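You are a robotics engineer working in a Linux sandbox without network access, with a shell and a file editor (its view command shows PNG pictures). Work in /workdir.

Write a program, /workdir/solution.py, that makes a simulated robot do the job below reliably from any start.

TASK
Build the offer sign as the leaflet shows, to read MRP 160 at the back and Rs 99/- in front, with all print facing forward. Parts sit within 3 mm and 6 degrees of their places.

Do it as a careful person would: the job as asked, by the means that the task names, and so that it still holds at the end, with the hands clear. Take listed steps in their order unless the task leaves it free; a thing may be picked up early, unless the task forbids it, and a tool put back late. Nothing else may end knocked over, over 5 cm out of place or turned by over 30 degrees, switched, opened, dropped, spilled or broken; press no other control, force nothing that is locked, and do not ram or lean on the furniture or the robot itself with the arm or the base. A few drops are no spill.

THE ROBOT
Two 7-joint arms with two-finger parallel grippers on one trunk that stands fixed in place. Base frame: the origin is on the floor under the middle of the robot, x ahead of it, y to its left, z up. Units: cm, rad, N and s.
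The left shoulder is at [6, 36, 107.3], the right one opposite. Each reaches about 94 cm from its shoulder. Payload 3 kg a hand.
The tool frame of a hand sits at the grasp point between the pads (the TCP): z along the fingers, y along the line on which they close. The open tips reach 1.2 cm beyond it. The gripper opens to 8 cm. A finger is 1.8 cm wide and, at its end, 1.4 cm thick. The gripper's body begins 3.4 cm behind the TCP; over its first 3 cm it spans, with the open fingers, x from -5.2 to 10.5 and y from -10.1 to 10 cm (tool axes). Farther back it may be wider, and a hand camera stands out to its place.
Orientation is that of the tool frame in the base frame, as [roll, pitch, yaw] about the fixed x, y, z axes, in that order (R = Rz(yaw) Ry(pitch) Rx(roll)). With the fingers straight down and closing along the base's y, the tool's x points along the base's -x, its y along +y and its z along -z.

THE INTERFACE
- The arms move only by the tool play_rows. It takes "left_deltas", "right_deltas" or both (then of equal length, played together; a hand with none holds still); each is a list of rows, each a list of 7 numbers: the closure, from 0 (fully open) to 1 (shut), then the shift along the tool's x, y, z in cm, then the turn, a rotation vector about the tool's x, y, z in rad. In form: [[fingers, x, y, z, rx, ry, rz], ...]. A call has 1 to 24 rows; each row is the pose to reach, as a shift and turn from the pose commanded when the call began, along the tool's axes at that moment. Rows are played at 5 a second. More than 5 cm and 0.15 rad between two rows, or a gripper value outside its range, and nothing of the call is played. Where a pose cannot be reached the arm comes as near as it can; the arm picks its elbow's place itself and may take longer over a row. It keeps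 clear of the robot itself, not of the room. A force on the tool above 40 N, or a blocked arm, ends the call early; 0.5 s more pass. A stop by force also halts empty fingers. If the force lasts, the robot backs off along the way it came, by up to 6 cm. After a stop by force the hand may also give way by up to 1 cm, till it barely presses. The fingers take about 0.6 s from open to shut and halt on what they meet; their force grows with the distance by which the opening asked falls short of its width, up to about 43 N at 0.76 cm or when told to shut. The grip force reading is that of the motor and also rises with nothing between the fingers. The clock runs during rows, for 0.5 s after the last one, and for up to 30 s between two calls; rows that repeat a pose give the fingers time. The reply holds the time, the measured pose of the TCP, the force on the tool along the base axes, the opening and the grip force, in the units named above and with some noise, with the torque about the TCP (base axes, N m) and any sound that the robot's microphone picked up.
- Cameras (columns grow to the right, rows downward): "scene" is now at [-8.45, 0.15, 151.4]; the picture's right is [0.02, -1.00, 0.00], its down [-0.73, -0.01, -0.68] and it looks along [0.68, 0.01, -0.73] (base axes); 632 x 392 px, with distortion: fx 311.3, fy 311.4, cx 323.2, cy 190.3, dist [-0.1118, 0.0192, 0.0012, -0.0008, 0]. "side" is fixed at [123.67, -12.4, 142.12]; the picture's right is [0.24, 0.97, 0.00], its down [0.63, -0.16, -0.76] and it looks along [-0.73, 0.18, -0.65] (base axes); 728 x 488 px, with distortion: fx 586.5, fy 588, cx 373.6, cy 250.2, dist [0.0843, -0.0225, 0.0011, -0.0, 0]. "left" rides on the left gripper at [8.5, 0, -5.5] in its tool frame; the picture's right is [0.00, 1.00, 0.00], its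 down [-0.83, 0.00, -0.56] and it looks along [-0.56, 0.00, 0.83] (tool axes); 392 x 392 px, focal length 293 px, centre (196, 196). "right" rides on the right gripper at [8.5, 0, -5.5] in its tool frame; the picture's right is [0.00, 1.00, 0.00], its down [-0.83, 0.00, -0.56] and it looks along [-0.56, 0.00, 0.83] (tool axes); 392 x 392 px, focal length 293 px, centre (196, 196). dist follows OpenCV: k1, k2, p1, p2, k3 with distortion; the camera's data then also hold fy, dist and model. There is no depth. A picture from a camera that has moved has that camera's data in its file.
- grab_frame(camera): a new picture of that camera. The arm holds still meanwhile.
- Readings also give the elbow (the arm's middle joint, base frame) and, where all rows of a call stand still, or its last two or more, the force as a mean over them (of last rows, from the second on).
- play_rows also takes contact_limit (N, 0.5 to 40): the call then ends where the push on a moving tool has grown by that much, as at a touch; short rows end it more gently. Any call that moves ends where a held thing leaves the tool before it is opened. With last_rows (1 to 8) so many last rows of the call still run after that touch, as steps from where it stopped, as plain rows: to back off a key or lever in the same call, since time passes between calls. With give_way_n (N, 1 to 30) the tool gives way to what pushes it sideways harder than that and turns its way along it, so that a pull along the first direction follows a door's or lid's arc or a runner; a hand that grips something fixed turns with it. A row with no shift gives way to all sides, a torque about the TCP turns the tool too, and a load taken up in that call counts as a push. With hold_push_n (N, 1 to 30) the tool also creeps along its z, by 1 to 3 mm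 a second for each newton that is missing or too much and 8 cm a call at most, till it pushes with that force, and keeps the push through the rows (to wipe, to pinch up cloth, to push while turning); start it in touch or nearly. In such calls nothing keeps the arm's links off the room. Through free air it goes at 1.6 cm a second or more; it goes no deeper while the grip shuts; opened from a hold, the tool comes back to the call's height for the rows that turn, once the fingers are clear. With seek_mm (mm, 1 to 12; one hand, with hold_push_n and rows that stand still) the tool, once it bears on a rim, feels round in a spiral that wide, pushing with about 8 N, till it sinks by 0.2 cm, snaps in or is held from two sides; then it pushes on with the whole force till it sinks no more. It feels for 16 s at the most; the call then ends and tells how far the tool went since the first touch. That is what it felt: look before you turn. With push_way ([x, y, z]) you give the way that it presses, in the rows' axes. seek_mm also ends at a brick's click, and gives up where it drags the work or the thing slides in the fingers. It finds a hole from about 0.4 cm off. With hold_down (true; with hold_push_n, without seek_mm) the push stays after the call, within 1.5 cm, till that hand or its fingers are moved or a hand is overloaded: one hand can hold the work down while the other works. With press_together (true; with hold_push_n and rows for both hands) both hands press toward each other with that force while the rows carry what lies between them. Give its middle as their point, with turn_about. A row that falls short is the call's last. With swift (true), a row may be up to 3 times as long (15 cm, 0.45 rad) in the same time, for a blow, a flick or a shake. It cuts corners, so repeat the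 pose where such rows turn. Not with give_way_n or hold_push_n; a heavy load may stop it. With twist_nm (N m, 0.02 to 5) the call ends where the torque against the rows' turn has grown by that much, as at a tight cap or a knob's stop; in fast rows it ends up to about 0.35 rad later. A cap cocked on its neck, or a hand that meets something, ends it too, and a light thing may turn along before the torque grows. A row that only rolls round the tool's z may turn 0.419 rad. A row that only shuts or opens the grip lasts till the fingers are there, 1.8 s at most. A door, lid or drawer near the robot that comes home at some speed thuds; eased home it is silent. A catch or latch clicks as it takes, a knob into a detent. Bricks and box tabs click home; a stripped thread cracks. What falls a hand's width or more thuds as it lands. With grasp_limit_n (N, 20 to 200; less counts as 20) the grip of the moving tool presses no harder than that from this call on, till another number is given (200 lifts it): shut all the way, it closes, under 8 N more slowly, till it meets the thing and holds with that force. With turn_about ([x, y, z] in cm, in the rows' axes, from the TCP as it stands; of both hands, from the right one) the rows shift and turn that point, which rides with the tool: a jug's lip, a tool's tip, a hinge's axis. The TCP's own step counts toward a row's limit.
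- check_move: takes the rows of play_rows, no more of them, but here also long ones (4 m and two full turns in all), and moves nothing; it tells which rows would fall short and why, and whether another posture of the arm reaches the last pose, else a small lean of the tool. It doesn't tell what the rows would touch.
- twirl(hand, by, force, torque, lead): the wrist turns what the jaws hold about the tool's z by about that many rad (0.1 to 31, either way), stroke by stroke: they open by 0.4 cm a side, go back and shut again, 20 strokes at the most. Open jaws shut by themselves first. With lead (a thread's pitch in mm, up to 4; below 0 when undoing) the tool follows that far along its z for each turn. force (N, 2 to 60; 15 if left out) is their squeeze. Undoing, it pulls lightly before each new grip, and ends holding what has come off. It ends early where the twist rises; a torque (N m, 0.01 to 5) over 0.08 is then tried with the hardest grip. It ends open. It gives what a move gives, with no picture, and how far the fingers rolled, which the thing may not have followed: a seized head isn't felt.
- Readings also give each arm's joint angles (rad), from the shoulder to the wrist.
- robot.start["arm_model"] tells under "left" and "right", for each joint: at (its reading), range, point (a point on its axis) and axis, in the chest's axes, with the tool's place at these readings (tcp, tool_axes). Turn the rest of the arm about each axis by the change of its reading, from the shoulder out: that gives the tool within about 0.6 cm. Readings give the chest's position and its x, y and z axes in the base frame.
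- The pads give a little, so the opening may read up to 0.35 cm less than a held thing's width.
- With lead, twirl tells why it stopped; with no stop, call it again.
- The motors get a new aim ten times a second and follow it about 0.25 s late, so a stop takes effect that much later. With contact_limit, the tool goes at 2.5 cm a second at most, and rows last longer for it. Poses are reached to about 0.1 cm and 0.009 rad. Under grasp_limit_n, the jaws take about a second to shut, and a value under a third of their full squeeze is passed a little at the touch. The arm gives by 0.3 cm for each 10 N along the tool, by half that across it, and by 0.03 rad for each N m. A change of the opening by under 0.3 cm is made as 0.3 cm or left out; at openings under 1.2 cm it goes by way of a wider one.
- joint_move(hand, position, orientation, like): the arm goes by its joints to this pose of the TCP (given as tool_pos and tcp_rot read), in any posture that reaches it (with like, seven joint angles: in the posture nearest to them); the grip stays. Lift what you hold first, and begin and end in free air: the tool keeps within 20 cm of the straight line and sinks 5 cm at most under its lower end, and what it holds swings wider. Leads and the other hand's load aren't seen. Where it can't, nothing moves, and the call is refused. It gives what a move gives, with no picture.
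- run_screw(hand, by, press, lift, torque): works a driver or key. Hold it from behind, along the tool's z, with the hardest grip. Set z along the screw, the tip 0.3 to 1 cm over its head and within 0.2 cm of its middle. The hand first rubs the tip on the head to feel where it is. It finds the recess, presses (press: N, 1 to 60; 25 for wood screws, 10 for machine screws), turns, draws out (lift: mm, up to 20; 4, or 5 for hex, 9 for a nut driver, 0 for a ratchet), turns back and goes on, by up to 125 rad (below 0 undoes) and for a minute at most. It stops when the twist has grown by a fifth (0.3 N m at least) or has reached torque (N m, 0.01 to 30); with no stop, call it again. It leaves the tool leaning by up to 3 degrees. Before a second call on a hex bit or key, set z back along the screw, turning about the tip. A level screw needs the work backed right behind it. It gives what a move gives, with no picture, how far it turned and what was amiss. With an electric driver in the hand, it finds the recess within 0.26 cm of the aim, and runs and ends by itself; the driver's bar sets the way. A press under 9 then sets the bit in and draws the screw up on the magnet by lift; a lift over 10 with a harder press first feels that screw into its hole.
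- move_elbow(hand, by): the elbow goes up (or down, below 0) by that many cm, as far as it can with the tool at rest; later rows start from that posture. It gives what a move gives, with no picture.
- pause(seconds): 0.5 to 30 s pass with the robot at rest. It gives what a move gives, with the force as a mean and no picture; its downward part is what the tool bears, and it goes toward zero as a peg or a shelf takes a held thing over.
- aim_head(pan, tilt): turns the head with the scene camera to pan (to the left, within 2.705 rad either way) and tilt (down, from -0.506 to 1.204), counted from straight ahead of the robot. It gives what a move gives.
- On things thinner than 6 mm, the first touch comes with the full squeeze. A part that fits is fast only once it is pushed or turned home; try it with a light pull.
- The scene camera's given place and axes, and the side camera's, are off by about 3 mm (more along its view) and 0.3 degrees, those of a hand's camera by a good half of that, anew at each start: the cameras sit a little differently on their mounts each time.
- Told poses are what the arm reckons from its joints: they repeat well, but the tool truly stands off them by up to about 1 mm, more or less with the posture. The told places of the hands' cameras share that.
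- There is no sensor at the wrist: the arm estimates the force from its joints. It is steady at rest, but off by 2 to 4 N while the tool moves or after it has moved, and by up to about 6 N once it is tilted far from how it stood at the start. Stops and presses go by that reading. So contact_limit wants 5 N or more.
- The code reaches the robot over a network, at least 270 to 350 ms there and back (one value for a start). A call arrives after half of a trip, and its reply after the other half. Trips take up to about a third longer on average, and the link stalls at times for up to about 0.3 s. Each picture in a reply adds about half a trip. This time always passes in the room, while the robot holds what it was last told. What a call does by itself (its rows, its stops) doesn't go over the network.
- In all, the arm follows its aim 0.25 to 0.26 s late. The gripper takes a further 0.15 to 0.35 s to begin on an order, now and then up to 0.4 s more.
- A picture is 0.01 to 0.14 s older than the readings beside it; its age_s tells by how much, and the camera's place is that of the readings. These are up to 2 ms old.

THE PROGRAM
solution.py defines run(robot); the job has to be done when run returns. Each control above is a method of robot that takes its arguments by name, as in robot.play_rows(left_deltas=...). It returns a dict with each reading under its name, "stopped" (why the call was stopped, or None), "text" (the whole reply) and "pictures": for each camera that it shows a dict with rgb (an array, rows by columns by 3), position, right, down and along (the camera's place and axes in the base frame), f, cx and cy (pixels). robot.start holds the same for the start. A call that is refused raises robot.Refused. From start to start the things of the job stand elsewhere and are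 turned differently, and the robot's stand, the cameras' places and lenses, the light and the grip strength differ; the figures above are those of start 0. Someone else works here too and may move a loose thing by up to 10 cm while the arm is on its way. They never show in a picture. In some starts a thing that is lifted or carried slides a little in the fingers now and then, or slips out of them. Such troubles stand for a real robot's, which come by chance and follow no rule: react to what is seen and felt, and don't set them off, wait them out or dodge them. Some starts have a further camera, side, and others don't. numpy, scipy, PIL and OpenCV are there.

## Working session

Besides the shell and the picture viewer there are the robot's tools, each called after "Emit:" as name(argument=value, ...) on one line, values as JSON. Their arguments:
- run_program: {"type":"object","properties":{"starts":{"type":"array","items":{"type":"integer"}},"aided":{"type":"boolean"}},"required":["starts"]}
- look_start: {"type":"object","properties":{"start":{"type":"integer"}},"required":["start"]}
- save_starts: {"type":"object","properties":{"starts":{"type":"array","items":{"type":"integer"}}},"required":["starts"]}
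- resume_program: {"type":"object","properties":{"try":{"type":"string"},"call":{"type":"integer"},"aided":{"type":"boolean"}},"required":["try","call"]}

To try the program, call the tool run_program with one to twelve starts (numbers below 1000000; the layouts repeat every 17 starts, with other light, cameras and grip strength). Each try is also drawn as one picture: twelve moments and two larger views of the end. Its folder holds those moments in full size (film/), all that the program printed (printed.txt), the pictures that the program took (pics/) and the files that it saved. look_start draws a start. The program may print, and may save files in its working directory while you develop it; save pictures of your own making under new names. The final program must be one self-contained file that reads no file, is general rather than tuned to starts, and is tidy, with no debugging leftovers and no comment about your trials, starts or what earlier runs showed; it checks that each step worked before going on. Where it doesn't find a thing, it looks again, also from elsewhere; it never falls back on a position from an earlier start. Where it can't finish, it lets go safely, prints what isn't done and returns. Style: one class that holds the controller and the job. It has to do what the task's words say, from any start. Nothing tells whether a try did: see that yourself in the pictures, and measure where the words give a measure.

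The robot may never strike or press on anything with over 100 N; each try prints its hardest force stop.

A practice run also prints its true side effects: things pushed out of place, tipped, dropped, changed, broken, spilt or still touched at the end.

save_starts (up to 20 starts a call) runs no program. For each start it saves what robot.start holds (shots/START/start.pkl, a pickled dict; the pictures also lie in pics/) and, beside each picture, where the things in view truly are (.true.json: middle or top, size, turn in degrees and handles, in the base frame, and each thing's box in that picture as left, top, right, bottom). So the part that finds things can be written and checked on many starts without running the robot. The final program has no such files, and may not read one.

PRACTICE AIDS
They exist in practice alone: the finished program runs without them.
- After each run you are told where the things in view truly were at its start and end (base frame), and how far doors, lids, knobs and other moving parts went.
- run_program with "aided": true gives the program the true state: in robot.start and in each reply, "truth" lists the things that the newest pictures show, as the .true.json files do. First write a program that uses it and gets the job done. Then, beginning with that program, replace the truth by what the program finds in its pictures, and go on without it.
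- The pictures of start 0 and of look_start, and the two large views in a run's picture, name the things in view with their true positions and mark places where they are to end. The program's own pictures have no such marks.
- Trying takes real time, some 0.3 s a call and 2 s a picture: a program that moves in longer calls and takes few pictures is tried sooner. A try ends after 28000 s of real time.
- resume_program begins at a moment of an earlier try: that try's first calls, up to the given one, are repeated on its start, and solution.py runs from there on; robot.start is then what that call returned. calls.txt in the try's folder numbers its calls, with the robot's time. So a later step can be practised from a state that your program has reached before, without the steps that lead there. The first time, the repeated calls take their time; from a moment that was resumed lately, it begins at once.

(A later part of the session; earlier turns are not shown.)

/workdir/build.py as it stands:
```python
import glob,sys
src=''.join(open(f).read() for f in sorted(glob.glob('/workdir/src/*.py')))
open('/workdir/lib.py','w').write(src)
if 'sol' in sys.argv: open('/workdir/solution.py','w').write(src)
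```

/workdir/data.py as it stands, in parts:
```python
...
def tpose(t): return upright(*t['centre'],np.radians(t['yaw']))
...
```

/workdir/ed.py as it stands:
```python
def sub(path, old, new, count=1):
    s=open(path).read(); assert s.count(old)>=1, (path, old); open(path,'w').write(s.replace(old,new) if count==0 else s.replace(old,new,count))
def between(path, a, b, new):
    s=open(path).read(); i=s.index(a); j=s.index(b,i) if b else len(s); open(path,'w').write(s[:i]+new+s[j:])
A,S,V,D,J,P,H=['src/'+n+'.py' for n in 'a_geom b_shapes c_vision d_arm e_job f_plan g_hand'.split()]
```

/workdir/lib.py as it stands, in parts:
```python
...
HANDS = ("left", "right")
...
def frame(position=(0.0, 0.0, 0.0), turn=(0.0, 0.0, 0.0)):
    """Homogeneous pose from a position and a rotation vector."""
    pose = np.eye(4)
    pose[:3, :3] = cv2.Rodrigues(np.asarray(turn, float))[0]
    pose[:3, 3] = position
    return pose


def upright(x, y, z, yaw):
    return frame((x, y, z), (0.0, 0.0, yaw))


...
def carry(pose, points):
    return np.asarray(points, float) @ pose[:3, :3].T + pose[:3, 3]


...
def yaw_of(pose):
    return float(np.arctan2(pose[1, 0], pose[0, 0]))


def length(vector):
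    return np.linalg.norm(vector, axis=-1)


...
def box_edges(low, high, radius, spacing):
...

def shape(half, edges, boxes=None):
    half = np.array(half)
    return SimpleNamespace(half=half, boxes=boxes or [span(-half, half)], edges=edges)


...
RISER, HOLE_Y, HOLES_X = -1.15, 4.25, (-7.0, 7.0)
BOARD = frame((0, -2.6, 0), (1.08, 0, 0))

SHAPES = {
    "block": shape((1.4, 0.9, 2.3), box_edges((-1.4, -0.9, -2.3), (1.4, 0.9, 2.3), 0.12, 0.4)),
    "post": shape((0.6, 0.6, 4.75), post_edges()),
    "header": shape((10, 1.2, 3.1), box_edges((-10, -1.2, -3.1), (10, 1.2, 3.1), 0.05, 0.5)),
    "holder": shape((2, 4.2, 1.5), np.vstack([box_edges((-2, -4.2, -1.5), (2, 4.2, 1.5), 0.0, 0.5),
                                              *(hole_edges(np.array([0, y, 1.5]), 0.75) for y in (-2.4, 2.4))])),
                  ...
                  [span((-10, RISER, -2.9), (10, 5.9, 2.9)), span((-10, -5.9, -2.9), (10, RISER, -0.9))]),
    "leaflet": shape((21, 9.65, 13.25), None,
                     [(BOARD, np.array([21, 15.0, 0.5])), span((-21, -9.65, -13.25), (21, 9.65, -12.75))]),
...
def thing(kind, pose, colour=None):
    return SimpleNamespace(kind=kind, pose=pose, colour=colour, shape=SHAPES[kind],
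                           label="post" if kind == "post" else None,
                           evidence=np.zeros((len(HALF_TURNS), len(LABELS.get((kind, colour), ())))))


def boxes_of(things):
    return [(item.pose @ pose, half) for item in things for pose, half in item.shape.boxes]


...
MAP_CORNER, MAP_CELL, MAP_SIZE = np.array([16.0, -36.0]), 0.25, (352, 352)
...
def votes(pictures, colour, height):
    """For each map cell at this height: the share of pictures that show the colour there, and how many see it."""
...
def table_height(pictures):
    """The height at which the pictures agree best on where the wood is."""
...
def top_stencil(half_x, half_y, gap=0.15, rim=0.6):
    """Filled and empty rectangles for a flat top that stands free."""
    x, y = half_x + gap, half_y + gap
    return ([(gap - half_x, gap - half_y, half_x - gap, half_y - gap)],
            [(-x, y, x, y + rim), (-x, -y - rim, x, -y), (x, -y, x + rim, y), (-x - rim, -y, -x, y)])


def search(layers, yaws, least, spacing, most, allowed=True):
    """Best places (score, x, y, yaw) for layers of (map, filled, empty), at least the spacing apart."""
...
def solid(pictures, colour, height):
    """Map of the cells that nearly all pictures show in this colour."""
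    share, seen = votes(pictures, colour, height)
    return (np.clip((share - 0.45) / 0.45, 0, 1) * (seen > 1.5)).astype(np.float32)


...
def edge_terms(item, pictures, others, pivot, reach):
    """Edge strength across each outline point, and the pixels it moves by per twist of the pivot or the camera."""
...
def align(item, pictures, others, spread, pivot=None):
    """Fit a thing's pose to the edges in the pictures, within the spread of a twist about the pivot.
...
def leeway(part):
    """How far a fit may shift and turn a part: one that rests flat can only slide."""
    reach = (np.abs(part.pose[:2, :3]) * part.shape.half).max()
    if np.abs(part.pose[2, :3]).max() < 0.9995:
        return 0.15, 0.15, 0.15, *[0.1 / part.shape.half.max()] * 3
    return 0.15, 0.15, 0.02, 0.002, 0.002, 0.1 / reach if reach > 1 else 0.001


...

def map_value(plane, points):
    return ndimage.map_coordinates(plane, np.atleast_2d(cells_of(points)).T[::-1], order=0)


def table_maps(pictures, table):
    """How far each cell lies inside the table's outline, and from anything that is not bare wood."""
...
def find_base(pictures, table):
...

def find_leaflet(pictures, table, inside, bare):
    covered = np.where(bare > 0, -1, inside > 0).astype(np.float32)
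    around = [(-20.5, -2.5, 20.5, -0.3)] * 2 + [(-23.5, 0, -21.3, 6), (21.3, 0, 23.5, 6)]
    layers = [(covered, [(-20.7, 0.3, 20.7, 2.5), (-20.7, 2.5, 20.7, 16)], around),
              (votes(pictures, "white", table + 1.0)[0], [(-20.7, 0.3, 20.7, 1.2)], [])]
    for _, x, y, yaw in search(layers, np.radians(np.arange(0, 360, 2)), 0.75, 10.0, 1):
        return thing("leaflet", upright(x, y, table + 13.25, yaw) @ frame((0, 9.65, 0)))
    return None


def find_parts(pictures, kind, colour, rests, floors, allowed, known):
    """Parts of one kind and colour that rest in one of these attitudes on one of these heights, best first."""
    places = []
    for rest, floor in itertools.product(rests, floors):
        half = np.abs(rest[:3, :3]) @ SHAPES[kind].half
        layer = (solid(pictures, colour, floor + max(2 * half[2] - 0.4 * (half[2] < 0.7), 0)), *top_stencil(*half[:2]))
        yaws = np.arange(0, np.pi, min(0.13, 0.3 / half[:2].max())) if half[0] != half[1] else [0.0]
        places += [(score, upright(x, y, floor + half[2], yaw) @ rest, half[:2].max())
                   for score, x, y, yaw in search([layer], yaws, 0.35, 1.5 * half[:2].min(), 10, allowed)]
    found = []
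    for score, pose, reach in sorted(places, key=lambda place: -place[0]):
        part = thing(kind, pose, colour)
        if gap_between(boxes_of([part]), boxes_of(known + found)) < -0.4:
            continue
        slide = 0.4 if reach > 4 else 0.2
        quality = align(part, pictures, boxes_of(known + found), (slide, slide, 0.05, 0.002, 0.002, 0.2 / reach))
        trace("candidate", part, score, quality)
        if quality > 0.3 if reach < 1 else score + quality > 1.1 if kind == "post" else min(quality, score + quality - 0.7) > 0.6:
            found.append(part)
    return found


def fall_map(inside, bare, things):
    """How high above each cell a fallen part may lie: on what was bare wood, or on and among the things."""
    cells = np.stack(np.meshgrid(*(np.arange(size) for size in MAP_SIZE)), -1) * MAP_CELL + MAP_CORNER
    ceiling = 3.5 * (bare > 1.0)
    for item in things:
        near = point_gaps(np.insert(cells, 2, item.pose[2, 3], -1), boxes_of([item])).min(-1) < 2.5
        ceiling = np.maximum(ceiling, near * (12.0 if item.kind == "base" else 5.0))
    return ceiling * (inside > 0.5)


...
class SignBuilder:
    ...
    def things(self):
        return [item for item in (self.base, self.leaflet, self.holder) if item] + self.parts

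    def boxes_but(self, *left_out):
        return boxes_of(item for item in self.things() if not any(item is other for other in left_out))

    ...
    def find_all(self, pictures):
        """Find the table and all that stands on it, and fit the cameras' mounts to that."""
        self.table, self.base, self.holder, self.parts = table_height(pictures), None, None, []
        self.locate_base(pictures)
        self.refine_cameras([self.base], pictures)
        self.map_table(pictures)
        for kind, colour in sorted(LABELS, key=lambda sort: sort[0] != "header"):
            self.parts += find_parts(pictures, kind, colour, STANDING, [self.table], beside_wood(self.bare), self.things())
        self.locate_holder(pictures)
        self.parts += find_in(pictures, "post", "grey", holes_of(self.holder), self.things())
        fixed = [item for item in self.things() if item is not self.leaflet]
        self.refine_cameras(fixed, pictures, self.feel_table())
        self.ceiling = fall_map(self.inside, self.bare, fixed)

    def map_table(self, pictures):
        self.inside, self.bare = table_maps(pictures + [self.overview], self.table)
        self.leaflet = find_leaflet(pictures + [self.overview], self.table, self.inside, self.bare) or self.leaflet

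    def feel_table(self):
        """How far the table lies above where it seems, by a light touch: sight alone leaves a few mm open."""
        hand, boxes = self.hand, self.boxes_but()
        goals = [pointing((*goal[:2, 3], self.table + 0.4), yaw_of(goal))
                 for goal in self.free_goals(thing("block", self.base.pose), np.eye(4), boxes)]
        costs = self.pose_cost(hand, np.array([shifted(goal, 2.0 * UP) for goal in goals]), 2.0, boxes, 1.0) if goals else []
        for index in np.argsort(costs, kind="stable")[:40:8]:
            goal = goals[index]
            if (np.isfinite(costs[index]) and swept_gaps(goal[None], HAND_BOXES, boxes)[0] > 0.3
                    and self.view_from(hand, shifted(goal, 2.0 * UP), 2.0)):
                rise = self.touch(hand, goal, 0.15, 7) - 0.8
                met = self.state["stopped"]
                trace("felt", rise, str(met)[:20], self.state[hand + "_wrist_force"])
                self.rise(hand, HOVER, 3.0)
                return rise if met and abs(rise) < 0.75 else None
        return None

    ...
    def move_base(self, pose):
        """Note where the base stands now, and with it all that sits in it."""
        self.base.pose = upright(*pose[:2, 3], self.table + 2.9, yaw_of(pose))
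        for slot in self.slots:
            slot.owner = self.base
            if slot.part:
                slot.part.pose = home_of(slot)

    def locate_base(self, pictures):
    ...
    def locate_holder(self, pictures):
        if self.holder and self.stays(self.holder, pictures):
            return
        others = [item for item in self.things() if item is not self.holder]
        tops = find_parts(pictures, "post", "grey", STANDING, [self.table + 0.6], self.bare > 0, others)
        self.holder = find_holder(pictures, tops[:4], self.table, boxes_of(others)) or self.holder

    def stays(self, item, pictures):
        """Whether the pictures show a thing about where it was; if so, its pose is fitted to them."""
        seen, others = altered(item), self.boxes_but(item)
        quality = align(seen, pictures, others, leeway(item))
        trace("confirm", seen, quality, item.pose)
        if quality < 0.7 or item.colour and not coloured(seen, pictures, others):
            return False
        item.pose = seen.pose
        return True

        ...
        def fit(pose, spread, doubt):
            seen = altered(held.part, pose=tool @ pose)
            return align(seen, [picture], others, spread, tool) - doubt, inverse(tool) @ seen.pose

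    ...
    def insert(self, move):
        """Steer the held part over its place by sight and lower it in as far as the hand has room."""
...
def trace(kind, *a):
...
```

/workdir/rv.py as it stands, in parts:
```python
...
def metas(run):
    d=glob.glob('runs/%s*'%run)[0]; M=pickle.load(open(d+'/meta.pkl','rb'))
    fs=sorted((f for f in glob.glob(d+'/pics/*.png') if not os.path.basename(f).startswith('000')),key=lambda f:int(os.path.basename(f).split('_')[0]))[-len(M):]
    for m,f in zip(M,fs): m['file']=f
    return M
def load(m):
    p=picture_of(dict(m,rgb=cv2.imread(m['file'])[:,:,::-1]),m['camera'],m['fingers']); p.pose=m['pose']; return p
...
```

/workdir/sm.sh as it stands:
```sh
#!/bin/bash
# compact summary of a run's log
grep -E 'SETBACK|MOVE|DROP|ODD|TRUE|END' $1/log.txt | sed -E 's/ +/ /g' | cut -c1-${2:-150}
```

View /workdir/v/a.png

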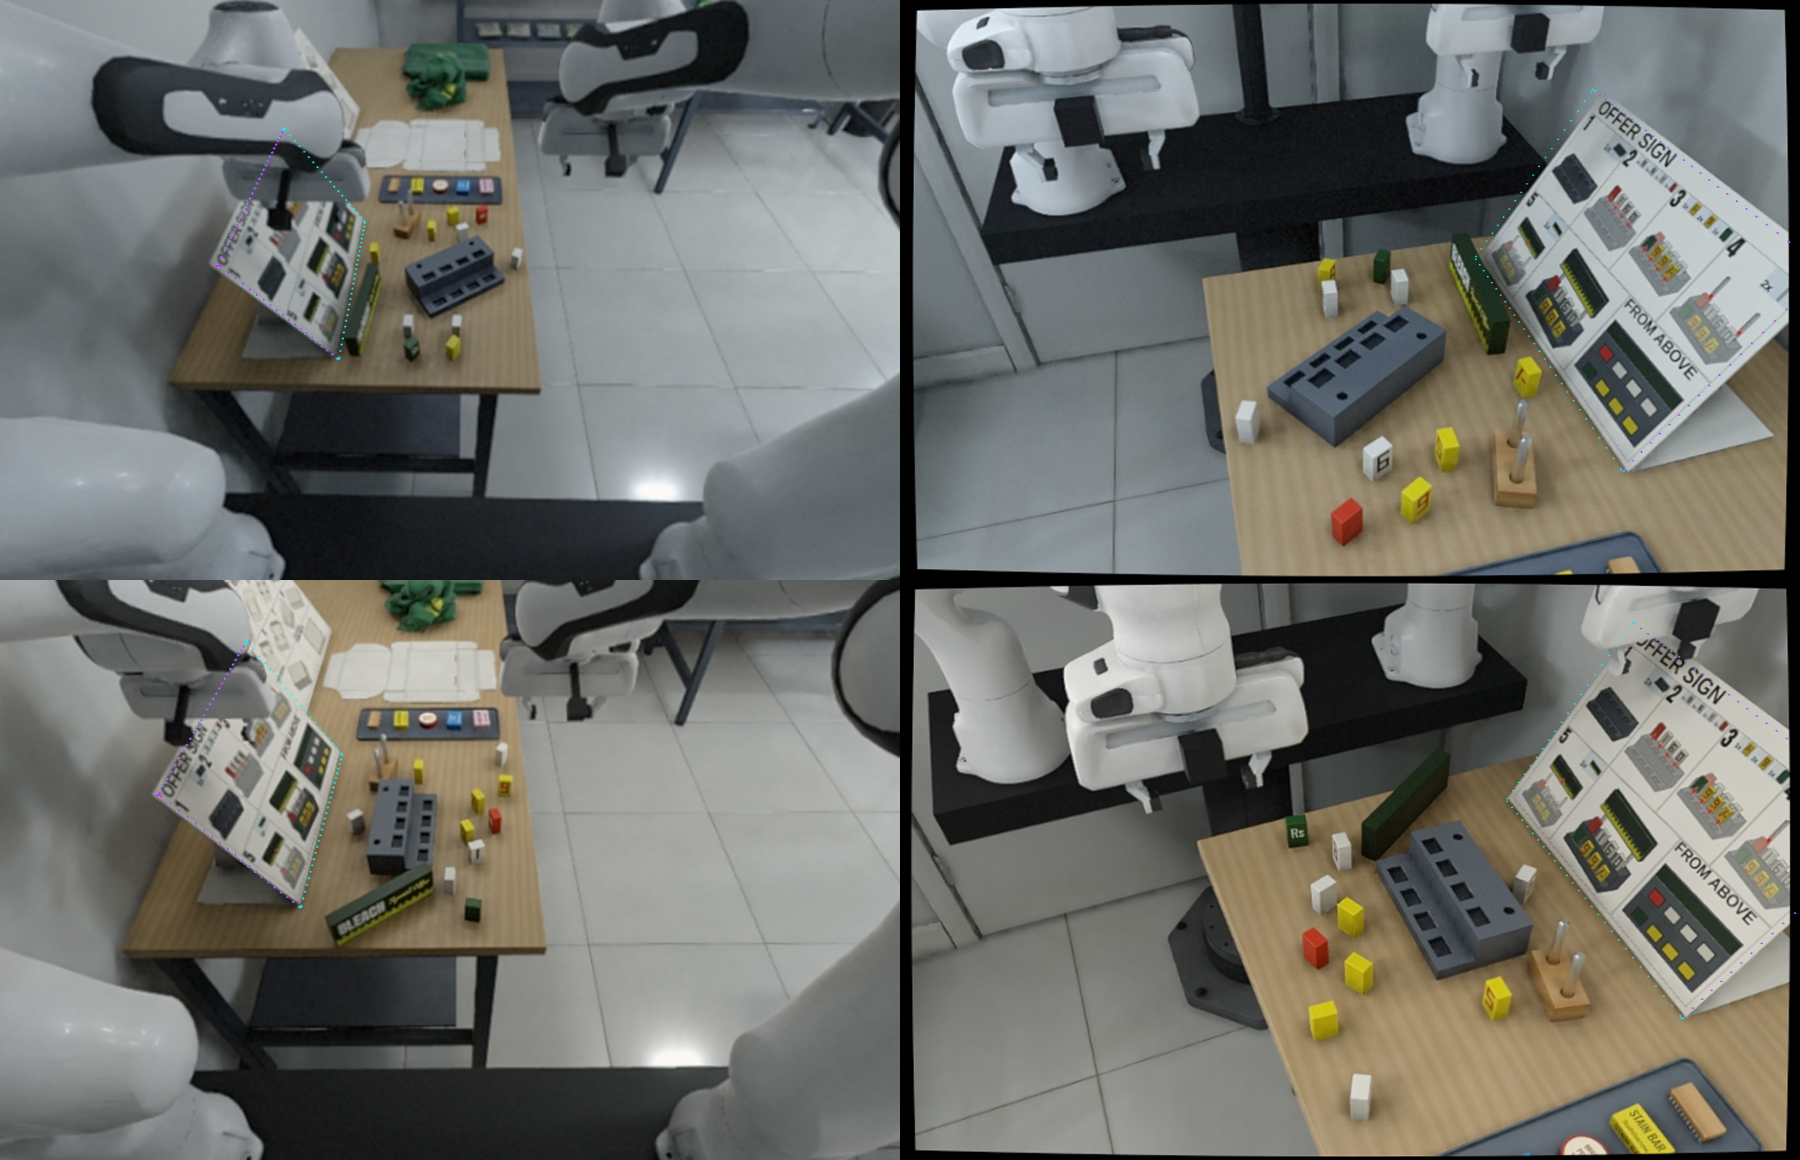

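```bash
cd /workdir && cat > t20.py <<'E'
from rv import *
import lib
def board_edges(B,hx,hy,hz):
    e=box_edges((-hx,-hy,-hz),(hx,hy,hz),0.0,1.0)
    e[:,:3]=carry(B,e[:,:3]); e[:,3:6]=e[:,3:6]@B[:3,:3].T; e[:,6:9]=e[:,6:9]@B[:3,:3].T
    return e
runs_=sorted(glob.glob('runs/0[12][0-9]_start*/meta.pkl'))
S=[]
for f in runs_[-30::3]:
    run=f.split('/')[1]; M=metas(run)
    tr=[t for m in M[:12] for t in (m['truth'] or []) if 'leaflet' in t['name']]
    if not tr: continue
    P=[load(m) for m in M[:12] if m['camera'] in HANDS]
    S.append((run,P,tpose(tr[0])))
print(len(S))
from scipy.optimize import minimize
def cost(v,pr=False):
    y,z,a,hx,hy=v
    SHAPES['leaflet'].edges=board_edges(frame((0,y,z),(a/15,0,0)),hx,hy,0.05)
    c=[]
    for run,P,T in S:
        L=thing('leaflet',T); t=edge_terms(L,P,[],frame(T[:3,3]),3)
        w=np.exp(-0.5*(t.offsets/1.5)**2)
        c.append((np.sqrt(t.strength)*w).sum(1).mean())
    return -np.mean(c)
r=minimize(cost,[-2.6,0,1.08*15,21,15],method='Nelder-Mead',options=dict(initial_simplex=np.array([-2.6,0,1.08*15,21,15])+np.vstack([np.zeros(5),0.3*np.eye(5)]),maxfev=150))
print(r.x,r.x[2]/15,r.fun,cost([-2.6,0,1.08*15,21,15]))
cost(r.x)
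for run,P,T in S:
    L=thing('leaflet',T); q=align(L,P,[],(0.5,0.5,0.1,0.002,0.002,0.02)); print(run,round(q,2),L.pose[:3,3]-T[:3,3])
E
time python t20.py
```

```text
8
[-2.54  0.13 16.05 21.09 14.95] 1.069803487426404 -2.647267714761384 -2.5680515936267447
010_start9 0.77 [0.01 0.01 0.09]
018_start34 0.77 [ 0.05  0.18 -0.05]
018_start39 0.8 [-0.26  0.14  0.12]
019_start40 0.77 [-0.06  0.13  0.13]
020_start43 0.84 [-0.06  0.25 -0.29]
021_start46 0.72 [0.03 0.15 0.08]
022_start49 0.72 [-0.21 -0.16 -0.07]
022_start52 0.92 [ 0.01  0.16 -0.08]
real	0m12.458s
user	0m12.029s
sys	0m0.398s
```

```bash
cd /workdir && cp -r src src_ctx5 && python - <<'E'
from ed import *
sub(S,'''def shape(half, edges, boxes=None):''','''def board_edges():
    edges = box_edges((-21.1, -15, -0.05), (21.1, 15, 0.05), 0.0, 1.0)
    return np.column_stack([carry(BOARD, edges[:, :3]), edges[:, 3:6] @ BOARD[:3, :3].T,
                            edges[:, 6:9] @ BOARD[:3, :3].T, edges[:, 9:]])


def shape(half, edges, boxes=None):''')
sub(S,'BOARD = frame((0, -2.6, 0), (1.08, 0, 0))','# The leaflet\'s slanted board, about the middle of the leaflet and its foot.\nBOARD = frame((0, -2.55, 0.1), (1.07, 0, 0))')
sub(S,'shape((21, 9.65, 13.25), None,','shape((21, 9.65, 13.25), board_edges(),')
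between(V,'def find_leaflet(','def find_parts(','''def find_leaflet(pictures, table, inside, bare, others):
    """The leaflet, by the white foot of its board on the wood and then by the board's outline; or None."""
    covered = np.where(bare > 0, -1, inside > 0).astype(np.float32)
    around = [(-20.5, -2.5, 20.5, -0.3)] * 2 + [(-23.5, 0, -21.3, 6), (21.3, 0, 23.5, 6)]
    layers = [(covered, [(-20.7, 0.3, 20.7, 2.5), (-20.7, 2.5, 20.7, 16)], around),
              (votes(pictures, "white", table + 1.0)[0], [(-20.7, 0.3, 20.7, 1.2)], [])]
    fits = []
    for score, x, y, yaw in search(layers, np.radians(np.arange(0, 360, 2)), 0.5, 3.0, 6):
        leaflet = thing("leaflet", upright(x, y, table + 13.25, yaw) @ frame((0, 9.65, 0)))
        fits.append((align(leaflet, pictures, others, (0.6, 0.6, 0.1, 0.002, 0.002, 0.025)), leaflet))
        trace("candidate", leaflet, score, fits[-1][0])
    quality, leaflet = max(fits, key=lambda fit: fit[0], default=(0, None))
    return leaflet if quality > 0.55 else None


''')
sub(J,'''        self.leaflet = find_leaflet(pictures + [self.overview], self.table, self.inside, self.bare) or self.leaflet
''','''        if not self.leaflet or not self.stays(self.leaflet, pictures, 0.55):
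            others = self.boxes_but(self.leaflet)
            self.leaflet = find_leaflet(pictures + [self.overview], self.table, self.inside, self.bare, others) or self.leaflet
        if not self.leaflet:
            raise RuntimeError("the leaflet is not to be seen")
''')
sub(J,'def stays(self, item, pictures):','def stays(self, item, pictures, least=0.7):')
sub(J,'if quality < 0.7 or item.colour and','if quality < least or item.colour and')
sub(J,'self.table, self.base, self.holder, self.parts = table_height(pictures), None, None, []','self.table, self.parts = table_height(pictures), []\n        self.base = self.leaflet = self.holder = None')
E
python build.py && cat > t20.py <<'E'
from rv import *
import lib,time
log=[]
lib.trace=lambda k,*a: log.append('%.0f,%.0f:%.2f/%.2f'%(*a[0].pose[:2,3],a[1],a[2])) if k=='candidate' else None
runs_=sorted(glob.glob('runs/0[12][0-9]_start*/meta.pkl'))
seen=set()
for f in runs_[::-1]:
    run=f.split('/')[1]; n=int(run.split('start')[1])%17
    if n in seen: continue
    M=metas(run)
    tr=[t for m in M[:12] for t in (m['truth'] or []) if 'leaflet' in t['name']]
    if not tr or len(M)<13: continue
    seen.add(n)
    P=[load(m) for m in M[:12]]; T=tpose(tr[0]); ins,bare=table_maps(P,74.0); log.clear(); t0=time.time()
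    L=find_leaflet(P,74.0,ins,bare,[]); print(run,n,L and L.pose[:3,3]-T[:3,3],L and round(np.degrees(yaw_of(L.pose)-yaw_of(T)),1),'%.1fs'%(time.time()-t0),' '.join(log))
M=metas('022_start51'); P=[load(m) for m in M[45:56]]; ins,bare=table_maps(P+[load(M[0])],74.05); log.clear()
L=find_leaflet(P+[load(M[0])],74.05,ins,bare,[]); print(L.pose[:3,3],log)
L=[t for t in things(M[45]) if t.kind=='leaflet'][0]; print(align(L,P,[],leeway(L)),L.pose[:3,3])
E
time python t20.py
```

```text
022_start52 1 [-0.03  0.26 -0.08] -0.1 3.7s 53,35:1.31/0.70 106,8:1.10/0.41 106,6:1.06/0.34 55,35:1.02/0.55 52,35:1.01/0.62 94,6:0.99/0.34
022_start51 0 [-0.73  0.35 -0.03] 0.3 4.3s 63,37:1.18/0.64 65,37:0.97/0.51 69,37:0.93/0.50 62,37:0.92/0.67 73,37:0.87/0.50 76,37:0.81/0.47
022_start50 16 [-0.15  0.37  0.1 ] 0.5 4.1s 63,36:1.23/0.74 65,35:1.03/0.49 69,35:0.94/0.48 61,36:0.93/0.49 72,34:0.83/0.46 57,37:0.82/0.53
022_start49 15 [-0.7   0.35 -0.15] 1.0 3.7s 59,43:1.06/0.68 62,43:0.96/0.40 67,43:0.90/0.46 69,44:0.82/0.47 59,43:0.79/0.61 101,14:0.77/0.53
021_start48 14 [0.12 0.47 0.07] -0.4 3.8s 64,40:1.28/0.77 62,40:1.00/0.63 67,40:0.99/0.56 70,40:0.91/0.57 72,40:0.83/0.57 58,40:0.82/0.54
021_start47 13 [ 0.2   0.46 -0.08] 0.3 3.8s 52,33:1.24/0.69 55,32:1.09/0.37 107,7:1.09/0.36 107,9:1.04/0.39 94,5:1.01/0.29 58,31:0.99/0.40
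021_start46 12 [-0.07  0.31 -0.02] -0.5 3.7s 50,34:1.19/0.60 107,9:1.10/0.35 53,33:1.09/0.35 106,7:1.07/0.32 94,6:0.98/0.32 56,33:0.98/0.36
021_start45 11 [-0.28  0.27 -0.13] 0.2 3.6s 54,32:1.20/0.75 57,32:1.09/0.49 60,33:0.98/0.53 63,33:0.88/0.47 52,32:0.87/0.57 111,7:0.87/0.50
020_start44 10 [ 0.03  0.17 -0.12] 0.0 4.0s 68,33:1.31/0.67 71,33:1.11/0.52 67,33:1.09/0.55 75,33:1.00/0.57 63,33:0.99/0.44 78,32:0.91/0.52
020_start43 9 [-0.04  0.31 -0.2 ] -0.2 3.7s 49,33:1.21/0.80 106,7:1.09/0.38 55,33:1.07/0.56 107,10:1.04/0.38 93,5:1.03/0.27 58,33:0.98/0.57
020_start42 8 [-1.01  0.13  0.04] 0.9 3.7s 56,35:1.28/0.67 58,35:1.07/0.52 63,35:0.97/0.52 55,35:0.95/0.75 65,35:0.87/0.49 112,7:0.85/0.44
020_start41 7 [ 0.17  0.4  -0.06] -0.2 3.6s 67,31:1.34/0.69 66,31:1.07/0.59 70,31:1.06/0.52 62,31:0.97/0.52 74,31:0.95/0.53 77,31:0.89/0.54
019_start40 6 [-0.09  0.3   0.13] 0.1 4.0s 58,41:1.22/0.77 61,41:0.96/0.55 55,40:0.93/0.57 64,41:0.91/0.54 68,42:0.83/0.55 112,14:0.82/0.37
019_start37 3 [-0.22  0.4   0.06] 0.2 3.8s 66,38:1.36/0.80 64,38:1.10/0.70 68,38:1.08/0.67 61,38:1.00/0.65 73,38:1.00/0.64 76,38:0.92/0.62
018_start39 5 [ 5.79  0.77 -0.09] -0.5 3.9s 67,32:1.11/0.62 65,32:1.01/0.59 70,32:0.91/0.58 61,32:0.90/0.48 73,32:0.83/0.63 66,27:0.82/0.34
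018_start38 4 [ 0.27  0.31 -0.05] -0.5 3.9s 69,33:1.37/0.64 71,33:1.10/0.50 67,33:1.09/0.56 76,33:1.00/0.50 63,33:0.99/0.48 79,32:0.91/0.53
018_start36 2 [ 0.1   0.51 -0.19] -0.3 4.0s 66,36:1.37/0.65 69,36:1.12/0.49 66,36:1.11/0.57 72,37:1.02/0.47 60,36:1.00/0.43 76,37:0.93/0.49
[62.52 37.18 87.23] ['101,9:0.79/0.43', '63,37:0.75/0.59', '83,-25:0.71/0.40', '80,-25:0.70/0.38', '73,-25:0.69/0.40', '77,-25:0.69/0.38']
0.5103092783505154 [62.71 37.02 87.31]
real	1m13.225s
user	1m17.600s
sys	0m0.707s
```

```bash
cd /workdir && python - <<'E'
from ed import *
between(V,'def find_leaflet(','def find_parts(','''def find_leaflet(pictures, table, inside, bare, others, before):
    """The leaflet, by the white foot of its board and by the board's outline; near where it was before, if known."""
    covered = np.where(bare > 0, -1, inside > 0).astype(np.float32)
    around = [(-20.5, -2.5, 20.5, -0.3)] * 2 + [(-23.5, 0, -21.3, 6), (21.3, 0, 23.5, 6)]
    layers = [(covered, [(-20.7, 0.3, 20.7, 2.5), (-20.7, 2.5, 20.7, 16)], around),
              (votes(pictures, "white", table + 1.0)[0], [(-20.7, 0.3, 20.7, 1.2)], [])]
    allowed = length(map_places() - carry(before.pose, (0, -9.65, 0))[:2]) < 12 if before else True
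    fits = [(1.3, before)]
    for score, x, y, yaw in search(layers, np.radians(np.arange(0, 360, 2)), 0.6, 10.0, 4, allowed):
        leaflet = thing("leaflet", upright(x, y, table + 13.25, yaw) @ frame((0, 9.65, 0)))
        fits.append((score + 1.5 * align(leaflet, pictures, others, (0.5, 0.4, 0.1, 0.002, 0.002, 0.02)), leaflet))
        trace("candidate", leaflet, score, fits[-1][0])
    return max(fits, key=lambda fit: fit[0])[1]


''')
sub(V,'''def map_value(''','''def map_places():
    return np.stack(np.meshgrid(*(np.arange(size) for size in MAP_SIZE)), -1) * MAP_CELL + MAP_CORNER


def map_value(''')
sub(V,'''    cells = np.stack(np.meshgrid(*(np.arange(size) for size in MAP_SIZE)), -1) * MAP_CELL + MAP_CORNER
    ceiling = 3.5 * (bare > 1.0)
''','''    ceiling = 3.5 * (bare > 1.0)
''')
sub(V,'np.insert(cells, 2, item.pose[2, 3], -1)','np.insert(map_places(), 2, item.pose[2, 3], -1)')
between(J,'    def map_table(','    def feel_table(','''    def map_table(self, pictures):
        pictures, others = pictures + [self.overview], self.boxes_but(self.leaflet)
        self.inside, self.bare = table_maps(pictures, self.table)
        self.leaflet = find_leaflet(pictures, self.table, self.inside, self.bare, others, self.leaflet)
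        if not self.leaflet:
            raise RuntimeError("the leaflet is not to be seen")

''')
sub(J,'def stays(self, item, pictures, least=0.7):','def stays(self, item, pictures):')
sub(J,'if quality < least or item.colour and','if quality < 0.7 or item.colour and')
E
python build.py && sed -i 's/ins,bare,\[\])/ins,bare,[],None)/' t20.py && python t20.py
```

```text
022_start52 1 [-0.04  0.27 -0.08] -0.1 3.9s 53,35:1.31/2.38 106,8:1.10/1.71 63,37:0.83/1.66 106,-7:0.75/1.34
022_start51 0 [-0.03  0.51 -0.27] 0.2 3.5s 63,37:1.18/2.14 73,37:0.86/1.61 101,8:0.80/1.61 64,30:0.79/1.34
022_start50 16 [-0.15  0.37  0.11] 0.5 3.6s 63,36:1.23/2.34 72,34:0.80/1.48 101,4:0.79/1.45 54,38:0.73/1.40
022_start49 15 [-0.69  0.35 -0.16] 1.0 4.0s 59,43:1.06/2.08 70,44:0.79/1.55 101,14:0.77/1.57 83,-20:0.70/1.21
021_start48 14 [0.12 0.47 0.07] -0.4 3.6s 64,40:1.28/2.43 74,40:0.80/1.63 101,8:0.77/1.46 83,-25:0.73/1.30
021_start47 13 [ 0.21  0.47 -0.07] 0.2 3.7s 52,33:1.24/2.32 107,7:1.09/1.64 52,29:0.78/1.42 65,41:0.77/1.56
021_start46 12 [-0.05  0.29 -0.02] -0.5 3.6s 50,34:1.19/2.09 107,9:1.10/1.60 60,33:0.83/1.29 50,30:0.76/1.06
021_start45 11 [-0.28  0.26 -0.12] 0.2 3.5s 54,32:1.20/2.33 111,7:0.87/1.62 64,33:0.85/1.61 111,-7:0.74/1.42
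020_start44 10 [ 0.02  0.16 -0.12] -0.0 3.2s 68,33:1.31/2.28 79,32:0.89/1.75 69,27:0.86/1.48 59,33:0.82/1.46
020_start43 9 [-0.04  0.31 -0.2 ] -0.3 3.9s 49,33:1.21/2.40 106,7:1.09/1.66 59,33:0.93/1.69 83,-30:0.75/1.37
020_start42 8 [-0.1   0.33 -0.16] 0.8 3.7s 56,35:1.28/2.28 112,8:0.85/1.52 66,35:0.85/1.61 57,28:0.75/1.36
020_start41 7 [ 0.17  0.4  -0.01] -0.2 4.0s 67,31:1.34/2.37 77,31:0.88/1.72 67,28:0.86/1.64 101,4:0.79/1.50
019_start40 6 [-0.09  0.3   0.13] 0.1 3.8s 58,41:1.22/2.38 112,13:0.82/1.38 68,42:0.81/1.64 83,-25:0.75/1.36
019_start37 3 [-0.19  0.41  0.04] 0.2 3.6s 66,38:1.36/2.55 76,38:0.90/1.83 101,9:0.78/1.61 66,33:0.77/1.22
018_start39 5 [-0.27  0.2   0.11] -0.3 3.7s 67,32:1.11/2.04 66,27:0.82/1.34 80,32:0.81/1.62 101,9:0.75/1.49
018_start38 4 [ 0.27  0.31 -0.05] -0.5 3.5s 69,33:1.37/2.34 69,26:0.89/1.42 80,32:0.89/1.77 60,34:0.84/1.55
018_start36 2 [ 0.08  0.49 -0.15] -0.2 3.7s 66,36:1.37/2.29 76,37:0.90/1.64 66,31:0.82/1.67 101,9:0.78/1.69
[62.52 37.17 87.23] ['101,8:0.79/1.42', '63,37:0.75/1.64', '83,-25:0.71/1.30', '73,-25:0.69/1.28']
0.5103092783505154 [62.71 37.02 87.31]
```

```bash
cd /workdir && python - <<'E'
from ed import *
sub(V,'fits = [(1.3, before)]','fits = [(1.8, before)]')
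E
python build.py; ./sm.sh runs/022_start49 130; grep -n "base is not" -B14 runs/022_start49/log.txt | grep -v ' play ' | cut -c1-150
```

```text
 112.8 MOVE post left to slot w1.2/1.2 cost 0.5 lean 0->0
 142.2 MOVE post left to slot w1.2/1.2 cost 0.5 lean 0->0
 170.4 MOVE BLEACH left to slot w2.4/2.4 cost 1.3 lean 0->0
 188.7 DROP BLEACH [62.0 6.5 94.3]
 191.9 SETBACK the part slipped out of the fingers <- put/set_opening
 253.6 SETBACK the base is not to be seen <- locate_base
 317.3 MOVE BLEACH left to slot w2.4/2.4 cost 1.0 lean 0->0
 363.2 END
207- 235.1   . picture 40
212- 243.2   . picture 41
215- 248.0   . picture 42
218- 253.6   . picture 43
219: 253.6 SETBACK the base is not to be seen <- locate_base
```

```bash
cd /workdir && python - <<'E'
from rv import *
M=metas('022_start49'); P=[load(m) for m in M[33:44]]
T=things(M[33]); B=T[0]; seated=boxes_of(t for t in T if t.kind=='post')
print([t for t in M[43]['truth'] if 'base' in t['name'] or 'header' in t['name']])
print(B.pose[:3,3],np.degrees(yaw_of(B.pose)))
print(align(B,P,seated,(0.2, 0.2, 0.05, 0.001, 0.001, 0.02)),B.pose[:3,3],np.degrees(yaw_of(B.pose)))
E
python rv.py 022_start49 35 36 39 40
```

```text
[{'name': 'sign base', 'centre': [63.5, 7.5, 76.9], 'size': [20.0, 11.8, 5.8], 'yaw': 175.0, 'tilt': 0, 'foot_top_z': [74.0, 79.8]}, {'name': 'sign header', 'centre': [62.0, 6.4, 82.9], 'size': [20.0, 2.4, 6.2], 'yaw': 131.0, 'tilt': 0, 'foot_top_z': [79.8, 86.0]}]
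[63.42  7.23 76.9 ] 175.25155081718043
0.5818823529411765 [63.39  7.29 76.92] 175.2827532649263
```

View /workdir/v/a.png

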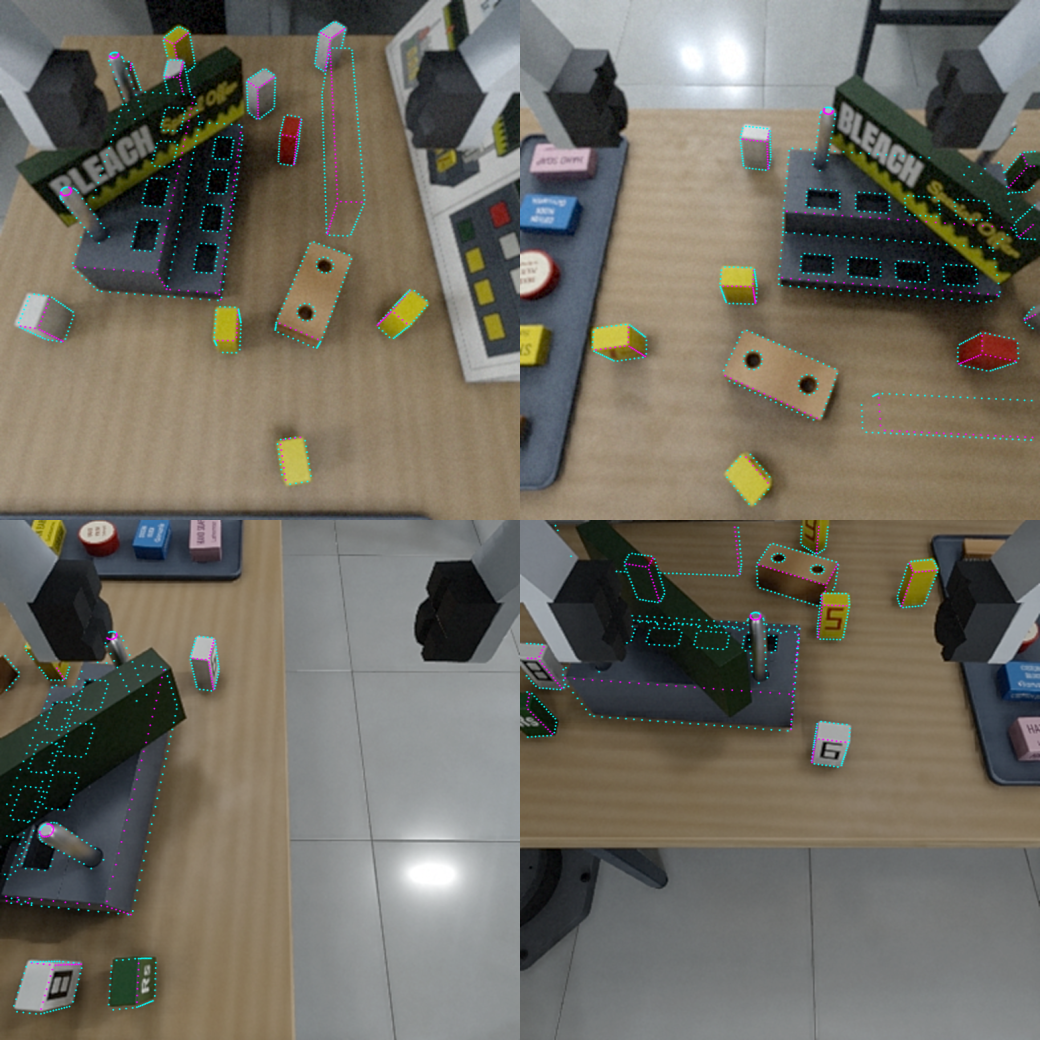

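```bash
cd /workdir && python - <<'E'
from ed import *
between(V,'def find_base(','def find_leaflet(','''def find_base(pictures, table, others, before):
    """The base, where it was before or wherever its two steps show; or None."""
    fits = [(align(before, pictures, others, (0.2, 0.2, 0.05, 0.001, 0.001, 0.02)), before)] if before else [(0, None)]
    if fits[0][0] < 0.6:
        upper = [[(x1, y1 + 2.375, x2, y2 + 2.375) for x1, y1, x2, y2 in rectangles]
                 for rectangles in top_stencil(10, 3.525, 0.4, 1.2)]
        layers = [(solid(pictures, "slate", table + 5.8), *upper),
                  (solid(pictures, "slate", table + 2.0), *top_stencil(10, 5.9, 0.4, 1.2))]
        places = search(layers, np.radians(np.arange(0, 360, 5)), 0.3, 8.0, 2)
        for (_, x, y, yaw), turn in itertools.product(places, (0, np.pi)):
            base = thing("base", upright(x, y, table + 2.9, yaw + turn))
            fits.append((align(base, pictures, others, (0.5, 0.5, 0.8, 0.002, 0.002, 0.04)), base))
    quality, base = max(fits, key=lambda fit: fit[0])
    return base if quality > 0.3 else None


''')
between(J,'    def locate_base(','    def locate_holder(','''    def locate_base(self, pictures):
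        base = find_base(pictures, self.table, boxes_of(slot.part for slot in self.slots if slot.part), self.base)
        if base is None:
            raise RuntimeError("the base is not to be seen")
        self.table = self.table if self.base else base.pose[2, 3] - 2.9
        self.base = base
        self.move_base(base.pose)

''')
E
python build.py sol; for i in 0 1 2 3; do (python plan1.py $(seq $i 4 16) > p_$i.txt 2>&1 &) ; done; nproc; sleep 200; cat p_?.txt | sort -n | cut -c1-330
```

```text
2
0  MRP:r20/w2.8/c5.0 1:r0/w1.8/c0.7 6:r0/w1.8/c1.6 0:r0/w1.8/c0.7 Rs:r0/w2.8/c1.3 9:r0/w1.8/c4.2 *9:r30/w2.8/c13.2 9:r0/w1.8/c3.8 */-:l0/w2.8/c8.8 /-:l0/w1.8/c3.8 post:l0/w1.2/c0.5 post:l10/w1.2/c1.3 BLEACH:r0/w7.0/c3.0 t56
1  MRP:r0/w1.8/c0.7 1:r0/w1.8/c0.7 6:r0/w1.8/c0.7 0:r0/w1.8/c0.7 Rs:l0/w2.8/c2.3 9:l0/w1.8/c5.1 9:r0/w1.8/c5.2 /-:l0/w1.8/c4.6 post:l0/w1.2/c0.5 post:l0/w1.2/c0.5 BLEACH:r0/w2.4/c1.8 t20
2  MRP:l10/w2.4/c4.2 1:l0/w1.8/c1.2 6:l0/w1.8/c0.8 *0:r0/w2.8/c4.2 0:r0/w1.8/c0.7 Rs:l10/w2.8/c4.0 9:l0/w1.8/c3.8 9:l0/w1.8/c4.2 /-:l10/w2.2/c8.5[NOWAY1] post:l0/w1.2/c0.5 post:l0/w1.2/c0.9 BLEACH:l10/w2.4/c7.2 t46
3  MRP:r0/w1.8/c0.7 1:r0/w1.8/c1.0 6:l0/w1.8/c2.5 *0:r10/w1.8/c5.1 0:r0/w1.8/c0.7 Rs:l0/w2.8/c2.2 9:l0/w1.8/c3.8 9:r0/w1.8/c4.2 /-:r0/w1.8/c3.8 post:l0/w1.2/c0.9 post:l0/w1.2/c0.5 BLEACH:r0/w2.4/c2.0 t32
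4  MRP:r0/w1.8/c1.0 1:r0/w1.8/c1.5 6:r20/w1.8/c4.3 0:r0/w1.8/c0.7 Rs:l0/w2.8/c2.2 9:l0/w1.8/c3.8 *9:r0/w2.8/c7.4 9:r0/w1.8/c3.9 */-:l10/w7.0/c12.5[NOWAY1] /-:r0/w1.8/c4.2 post:l0/w1.2/c0.9 post:l0/w1.2/c0.5 BLEACH:r0/w2.4/c1.4 t65
5  MRP:l0/w1.8/c1.1 1:r0/w1.8/c1.1 6:r0/w1.8/c0.7 0:l0/w1.8/c1.5 Rs:l10/w2.8/c2.7 9:l0/w1.8/c3.8 *9:l0/w2.8/c7.2 9:l0/w1.8/c3.8 */-:l10/w2.8/c8.9 /-:l0/w1.8/c3.8 post:l0/w1.2/c0.5 post:l0/w1.2/c0.5 BLEACH:r30/w2.4/c10.6 t69
6  MRP:r0/w1.8/c0.7 1:l0/w1.8/c1.1 6:l0/w1.8/c0.7 0:l0/w1.8/c1.9 Rs:l0/w2.8/c1.6 9:r0/w1.8/c4.2 *9:l0/w2.8/c7.8 9:l0/w1.8/c3.8 /-:r0/w1.8/c4.8 post:l0/w1.2/c0.9 post:l0/w1.2/c0.5 BLEACH:l10/w2.4/c3.2 t47
7  MRP:l0/w1.8/c1.1 1:r10/w1.8/c2.5 6:l10/w3.1/c8.0[NOWAY1] 0:r0/w1.8/c1.3 Rs:l0/w2.8/c1.5 9:r0/w1.8/c4.2 *9:r0/w2.8/c6.9 9:r0/w1.8/c3.8 /-:r0/w1.8/c3.8 post:l0/w1.2/c0.9 post:l0/w1.2/c0.5 BLEACH:r0/w2.4/c4.4 t54
8  MRP:r0/w1.8/c0.8 1:l0/w1.8/c1.4 6:l0/w7.0/c6.6[NOWAY1] 0:r0/w1.8/c1.2 Rs:l0/w2.8/c2.1 9:l0/w1.8/c3.8 9:l0/w1.8/c3.8 /-:l0/w1.8/c3.8 post:l0/w1.2/c0.5 post:l0/w1.2/c0.5 *BLEACH:r20/w2.4/c11.6 BLEACH:r0/w2.4/c1.0 t30
9  MRP:r0/w2.8/c1.1 1:l0/w1.8/c1.8 6:l20/w1.8/c4.8 0:l0/w1.8/c1.9 Rs:r20/w2.8/c5.0 9:l0/w1.8/c4.4 *9:r0/w2.8/c7.7 9:r0/w1.8/c3.8 /-:l0/w1.8/c4.4 post:l0/w1.2/c0.6 post:l0/w1.2/c0.5 BLEACH:r0/w2.4/c1.4 t48
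10  MRP:l20/w1.8/c5.7 1:l0/w1.8/c0.9 6:r0/w1.8/c1.1 0:r0/w1.8/c1.0 Rs:l0/w2.8/c3.0 9:r0/w1.8/c4.2 9:r0/w1.8/c3.8 /-:r0/w1.8/c3.8 post:l0/w1.2/c0.9 post:l0/w1.2/c0.5 BLEACH:r0/w2.4/c2.8 t19
11  EARLY *6:l20/w2.8/c9.2 MRP:r0/w1.8/c1.1 1:r0/w1.8/c1.1 6:r0/w1.8/c0.7 0:r0/w1.8/c1.8 Rs:l0/w1.8/c4.4 9:l0/w1.8/c3.8 *9:r0/w2.8/c7.6 9:r0/w1.8/c3.8 */-:r0/w2.8/c7.0 /-:r0/w1.8/c3.8 post:l0/w1.2/c0.9 post:l0/w1.2/c1.1 BLEACH:l10/w2.4/c2.0 t72
12  MRP:r0/w1.8/c0.8 1:r0/w1.8/c0.7 6:r0/w1.8/c0.7 0:l0/w1.8/c1.2 Rs:l0/w2.8/c3.0 9:l0/w1.8/c4.0 9:r0/w1.8/c4.2 /-:r0/w1.8/c3.8 post:r0/w1.2/c0.6 post:l0/w1.2/c0.9 BLEACH:r0/w2.4/c2.3 t14
13  MRP:l0/w2.8/c1.7 1:l10/w1.8/c2.5 *6:l0/w2.8/c4.5 6:l0/w1.8/c0.7 0:l0/w1.8/c1.5 Rs:l0/w2.8/c1.4 9:l0/w1.8/c3.8 9:l0/w1.8/c4.1 /-:l0/w1.8/c3.8 post:l0/w1.2/c0.6 post:l0/w1.2/c0.5 BLEACH:r0/w2.4/c1.4 t28
14  MRP:r10/w1.8/c2.6 1:l0/w1.8/c1.1 6:l0/w1.8/c1.1 0:l20/w1.8/c4.0 Rs:l0/w2.8/c1.1 9:r0/w1.8/c4.2 9:r0/w1.8/c4.5 */-:l20/w2.8/c10.4 /-:l0/w1.8/c3.8 post:l0/w1.2/c0.5 post:l0/w1.2/c0.7 BLEACH:l0/w2.4/c1.4 t31
15  MRP:r0/w1.8/c2.0 1:r0/w1.8/c0.7 6:r0/w1.8/c0.7 0:r0/w1.8/c0.7 Rs:l10/w2.8/c2.6 9:r0/w1.8/c4.4 *9:l10/w2.8/c11.1 9:r0/w1.8/c4.2 */-:l10/w1.8/c10.1 /-:r0/w1.8/c4.2 post:l0/w1.2/c0.9 post:l0/w1.2/c0.5 BLEACH:l0/w2.4/c1.2 t26
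16  MRP:r0/w1.8/c0.7 1:r0/w1.8/c0.7 *6:l0/w2.8/c6.3 6:l0/w1.8/c0.7 0:l0/w1.8/c1.3 Rs:l20/w2.8/c4.5 9:r0/w1.8/c4.2 *9:r0/w2.8/c6.9 9:r0/w1.8/c3.8 /-:r0/w1.8/c3.8 post:l0/w1.2/c0.9 post:l10/w1.2/c1.4 BLEACH:r0/w2.4/c1.4 t26
```

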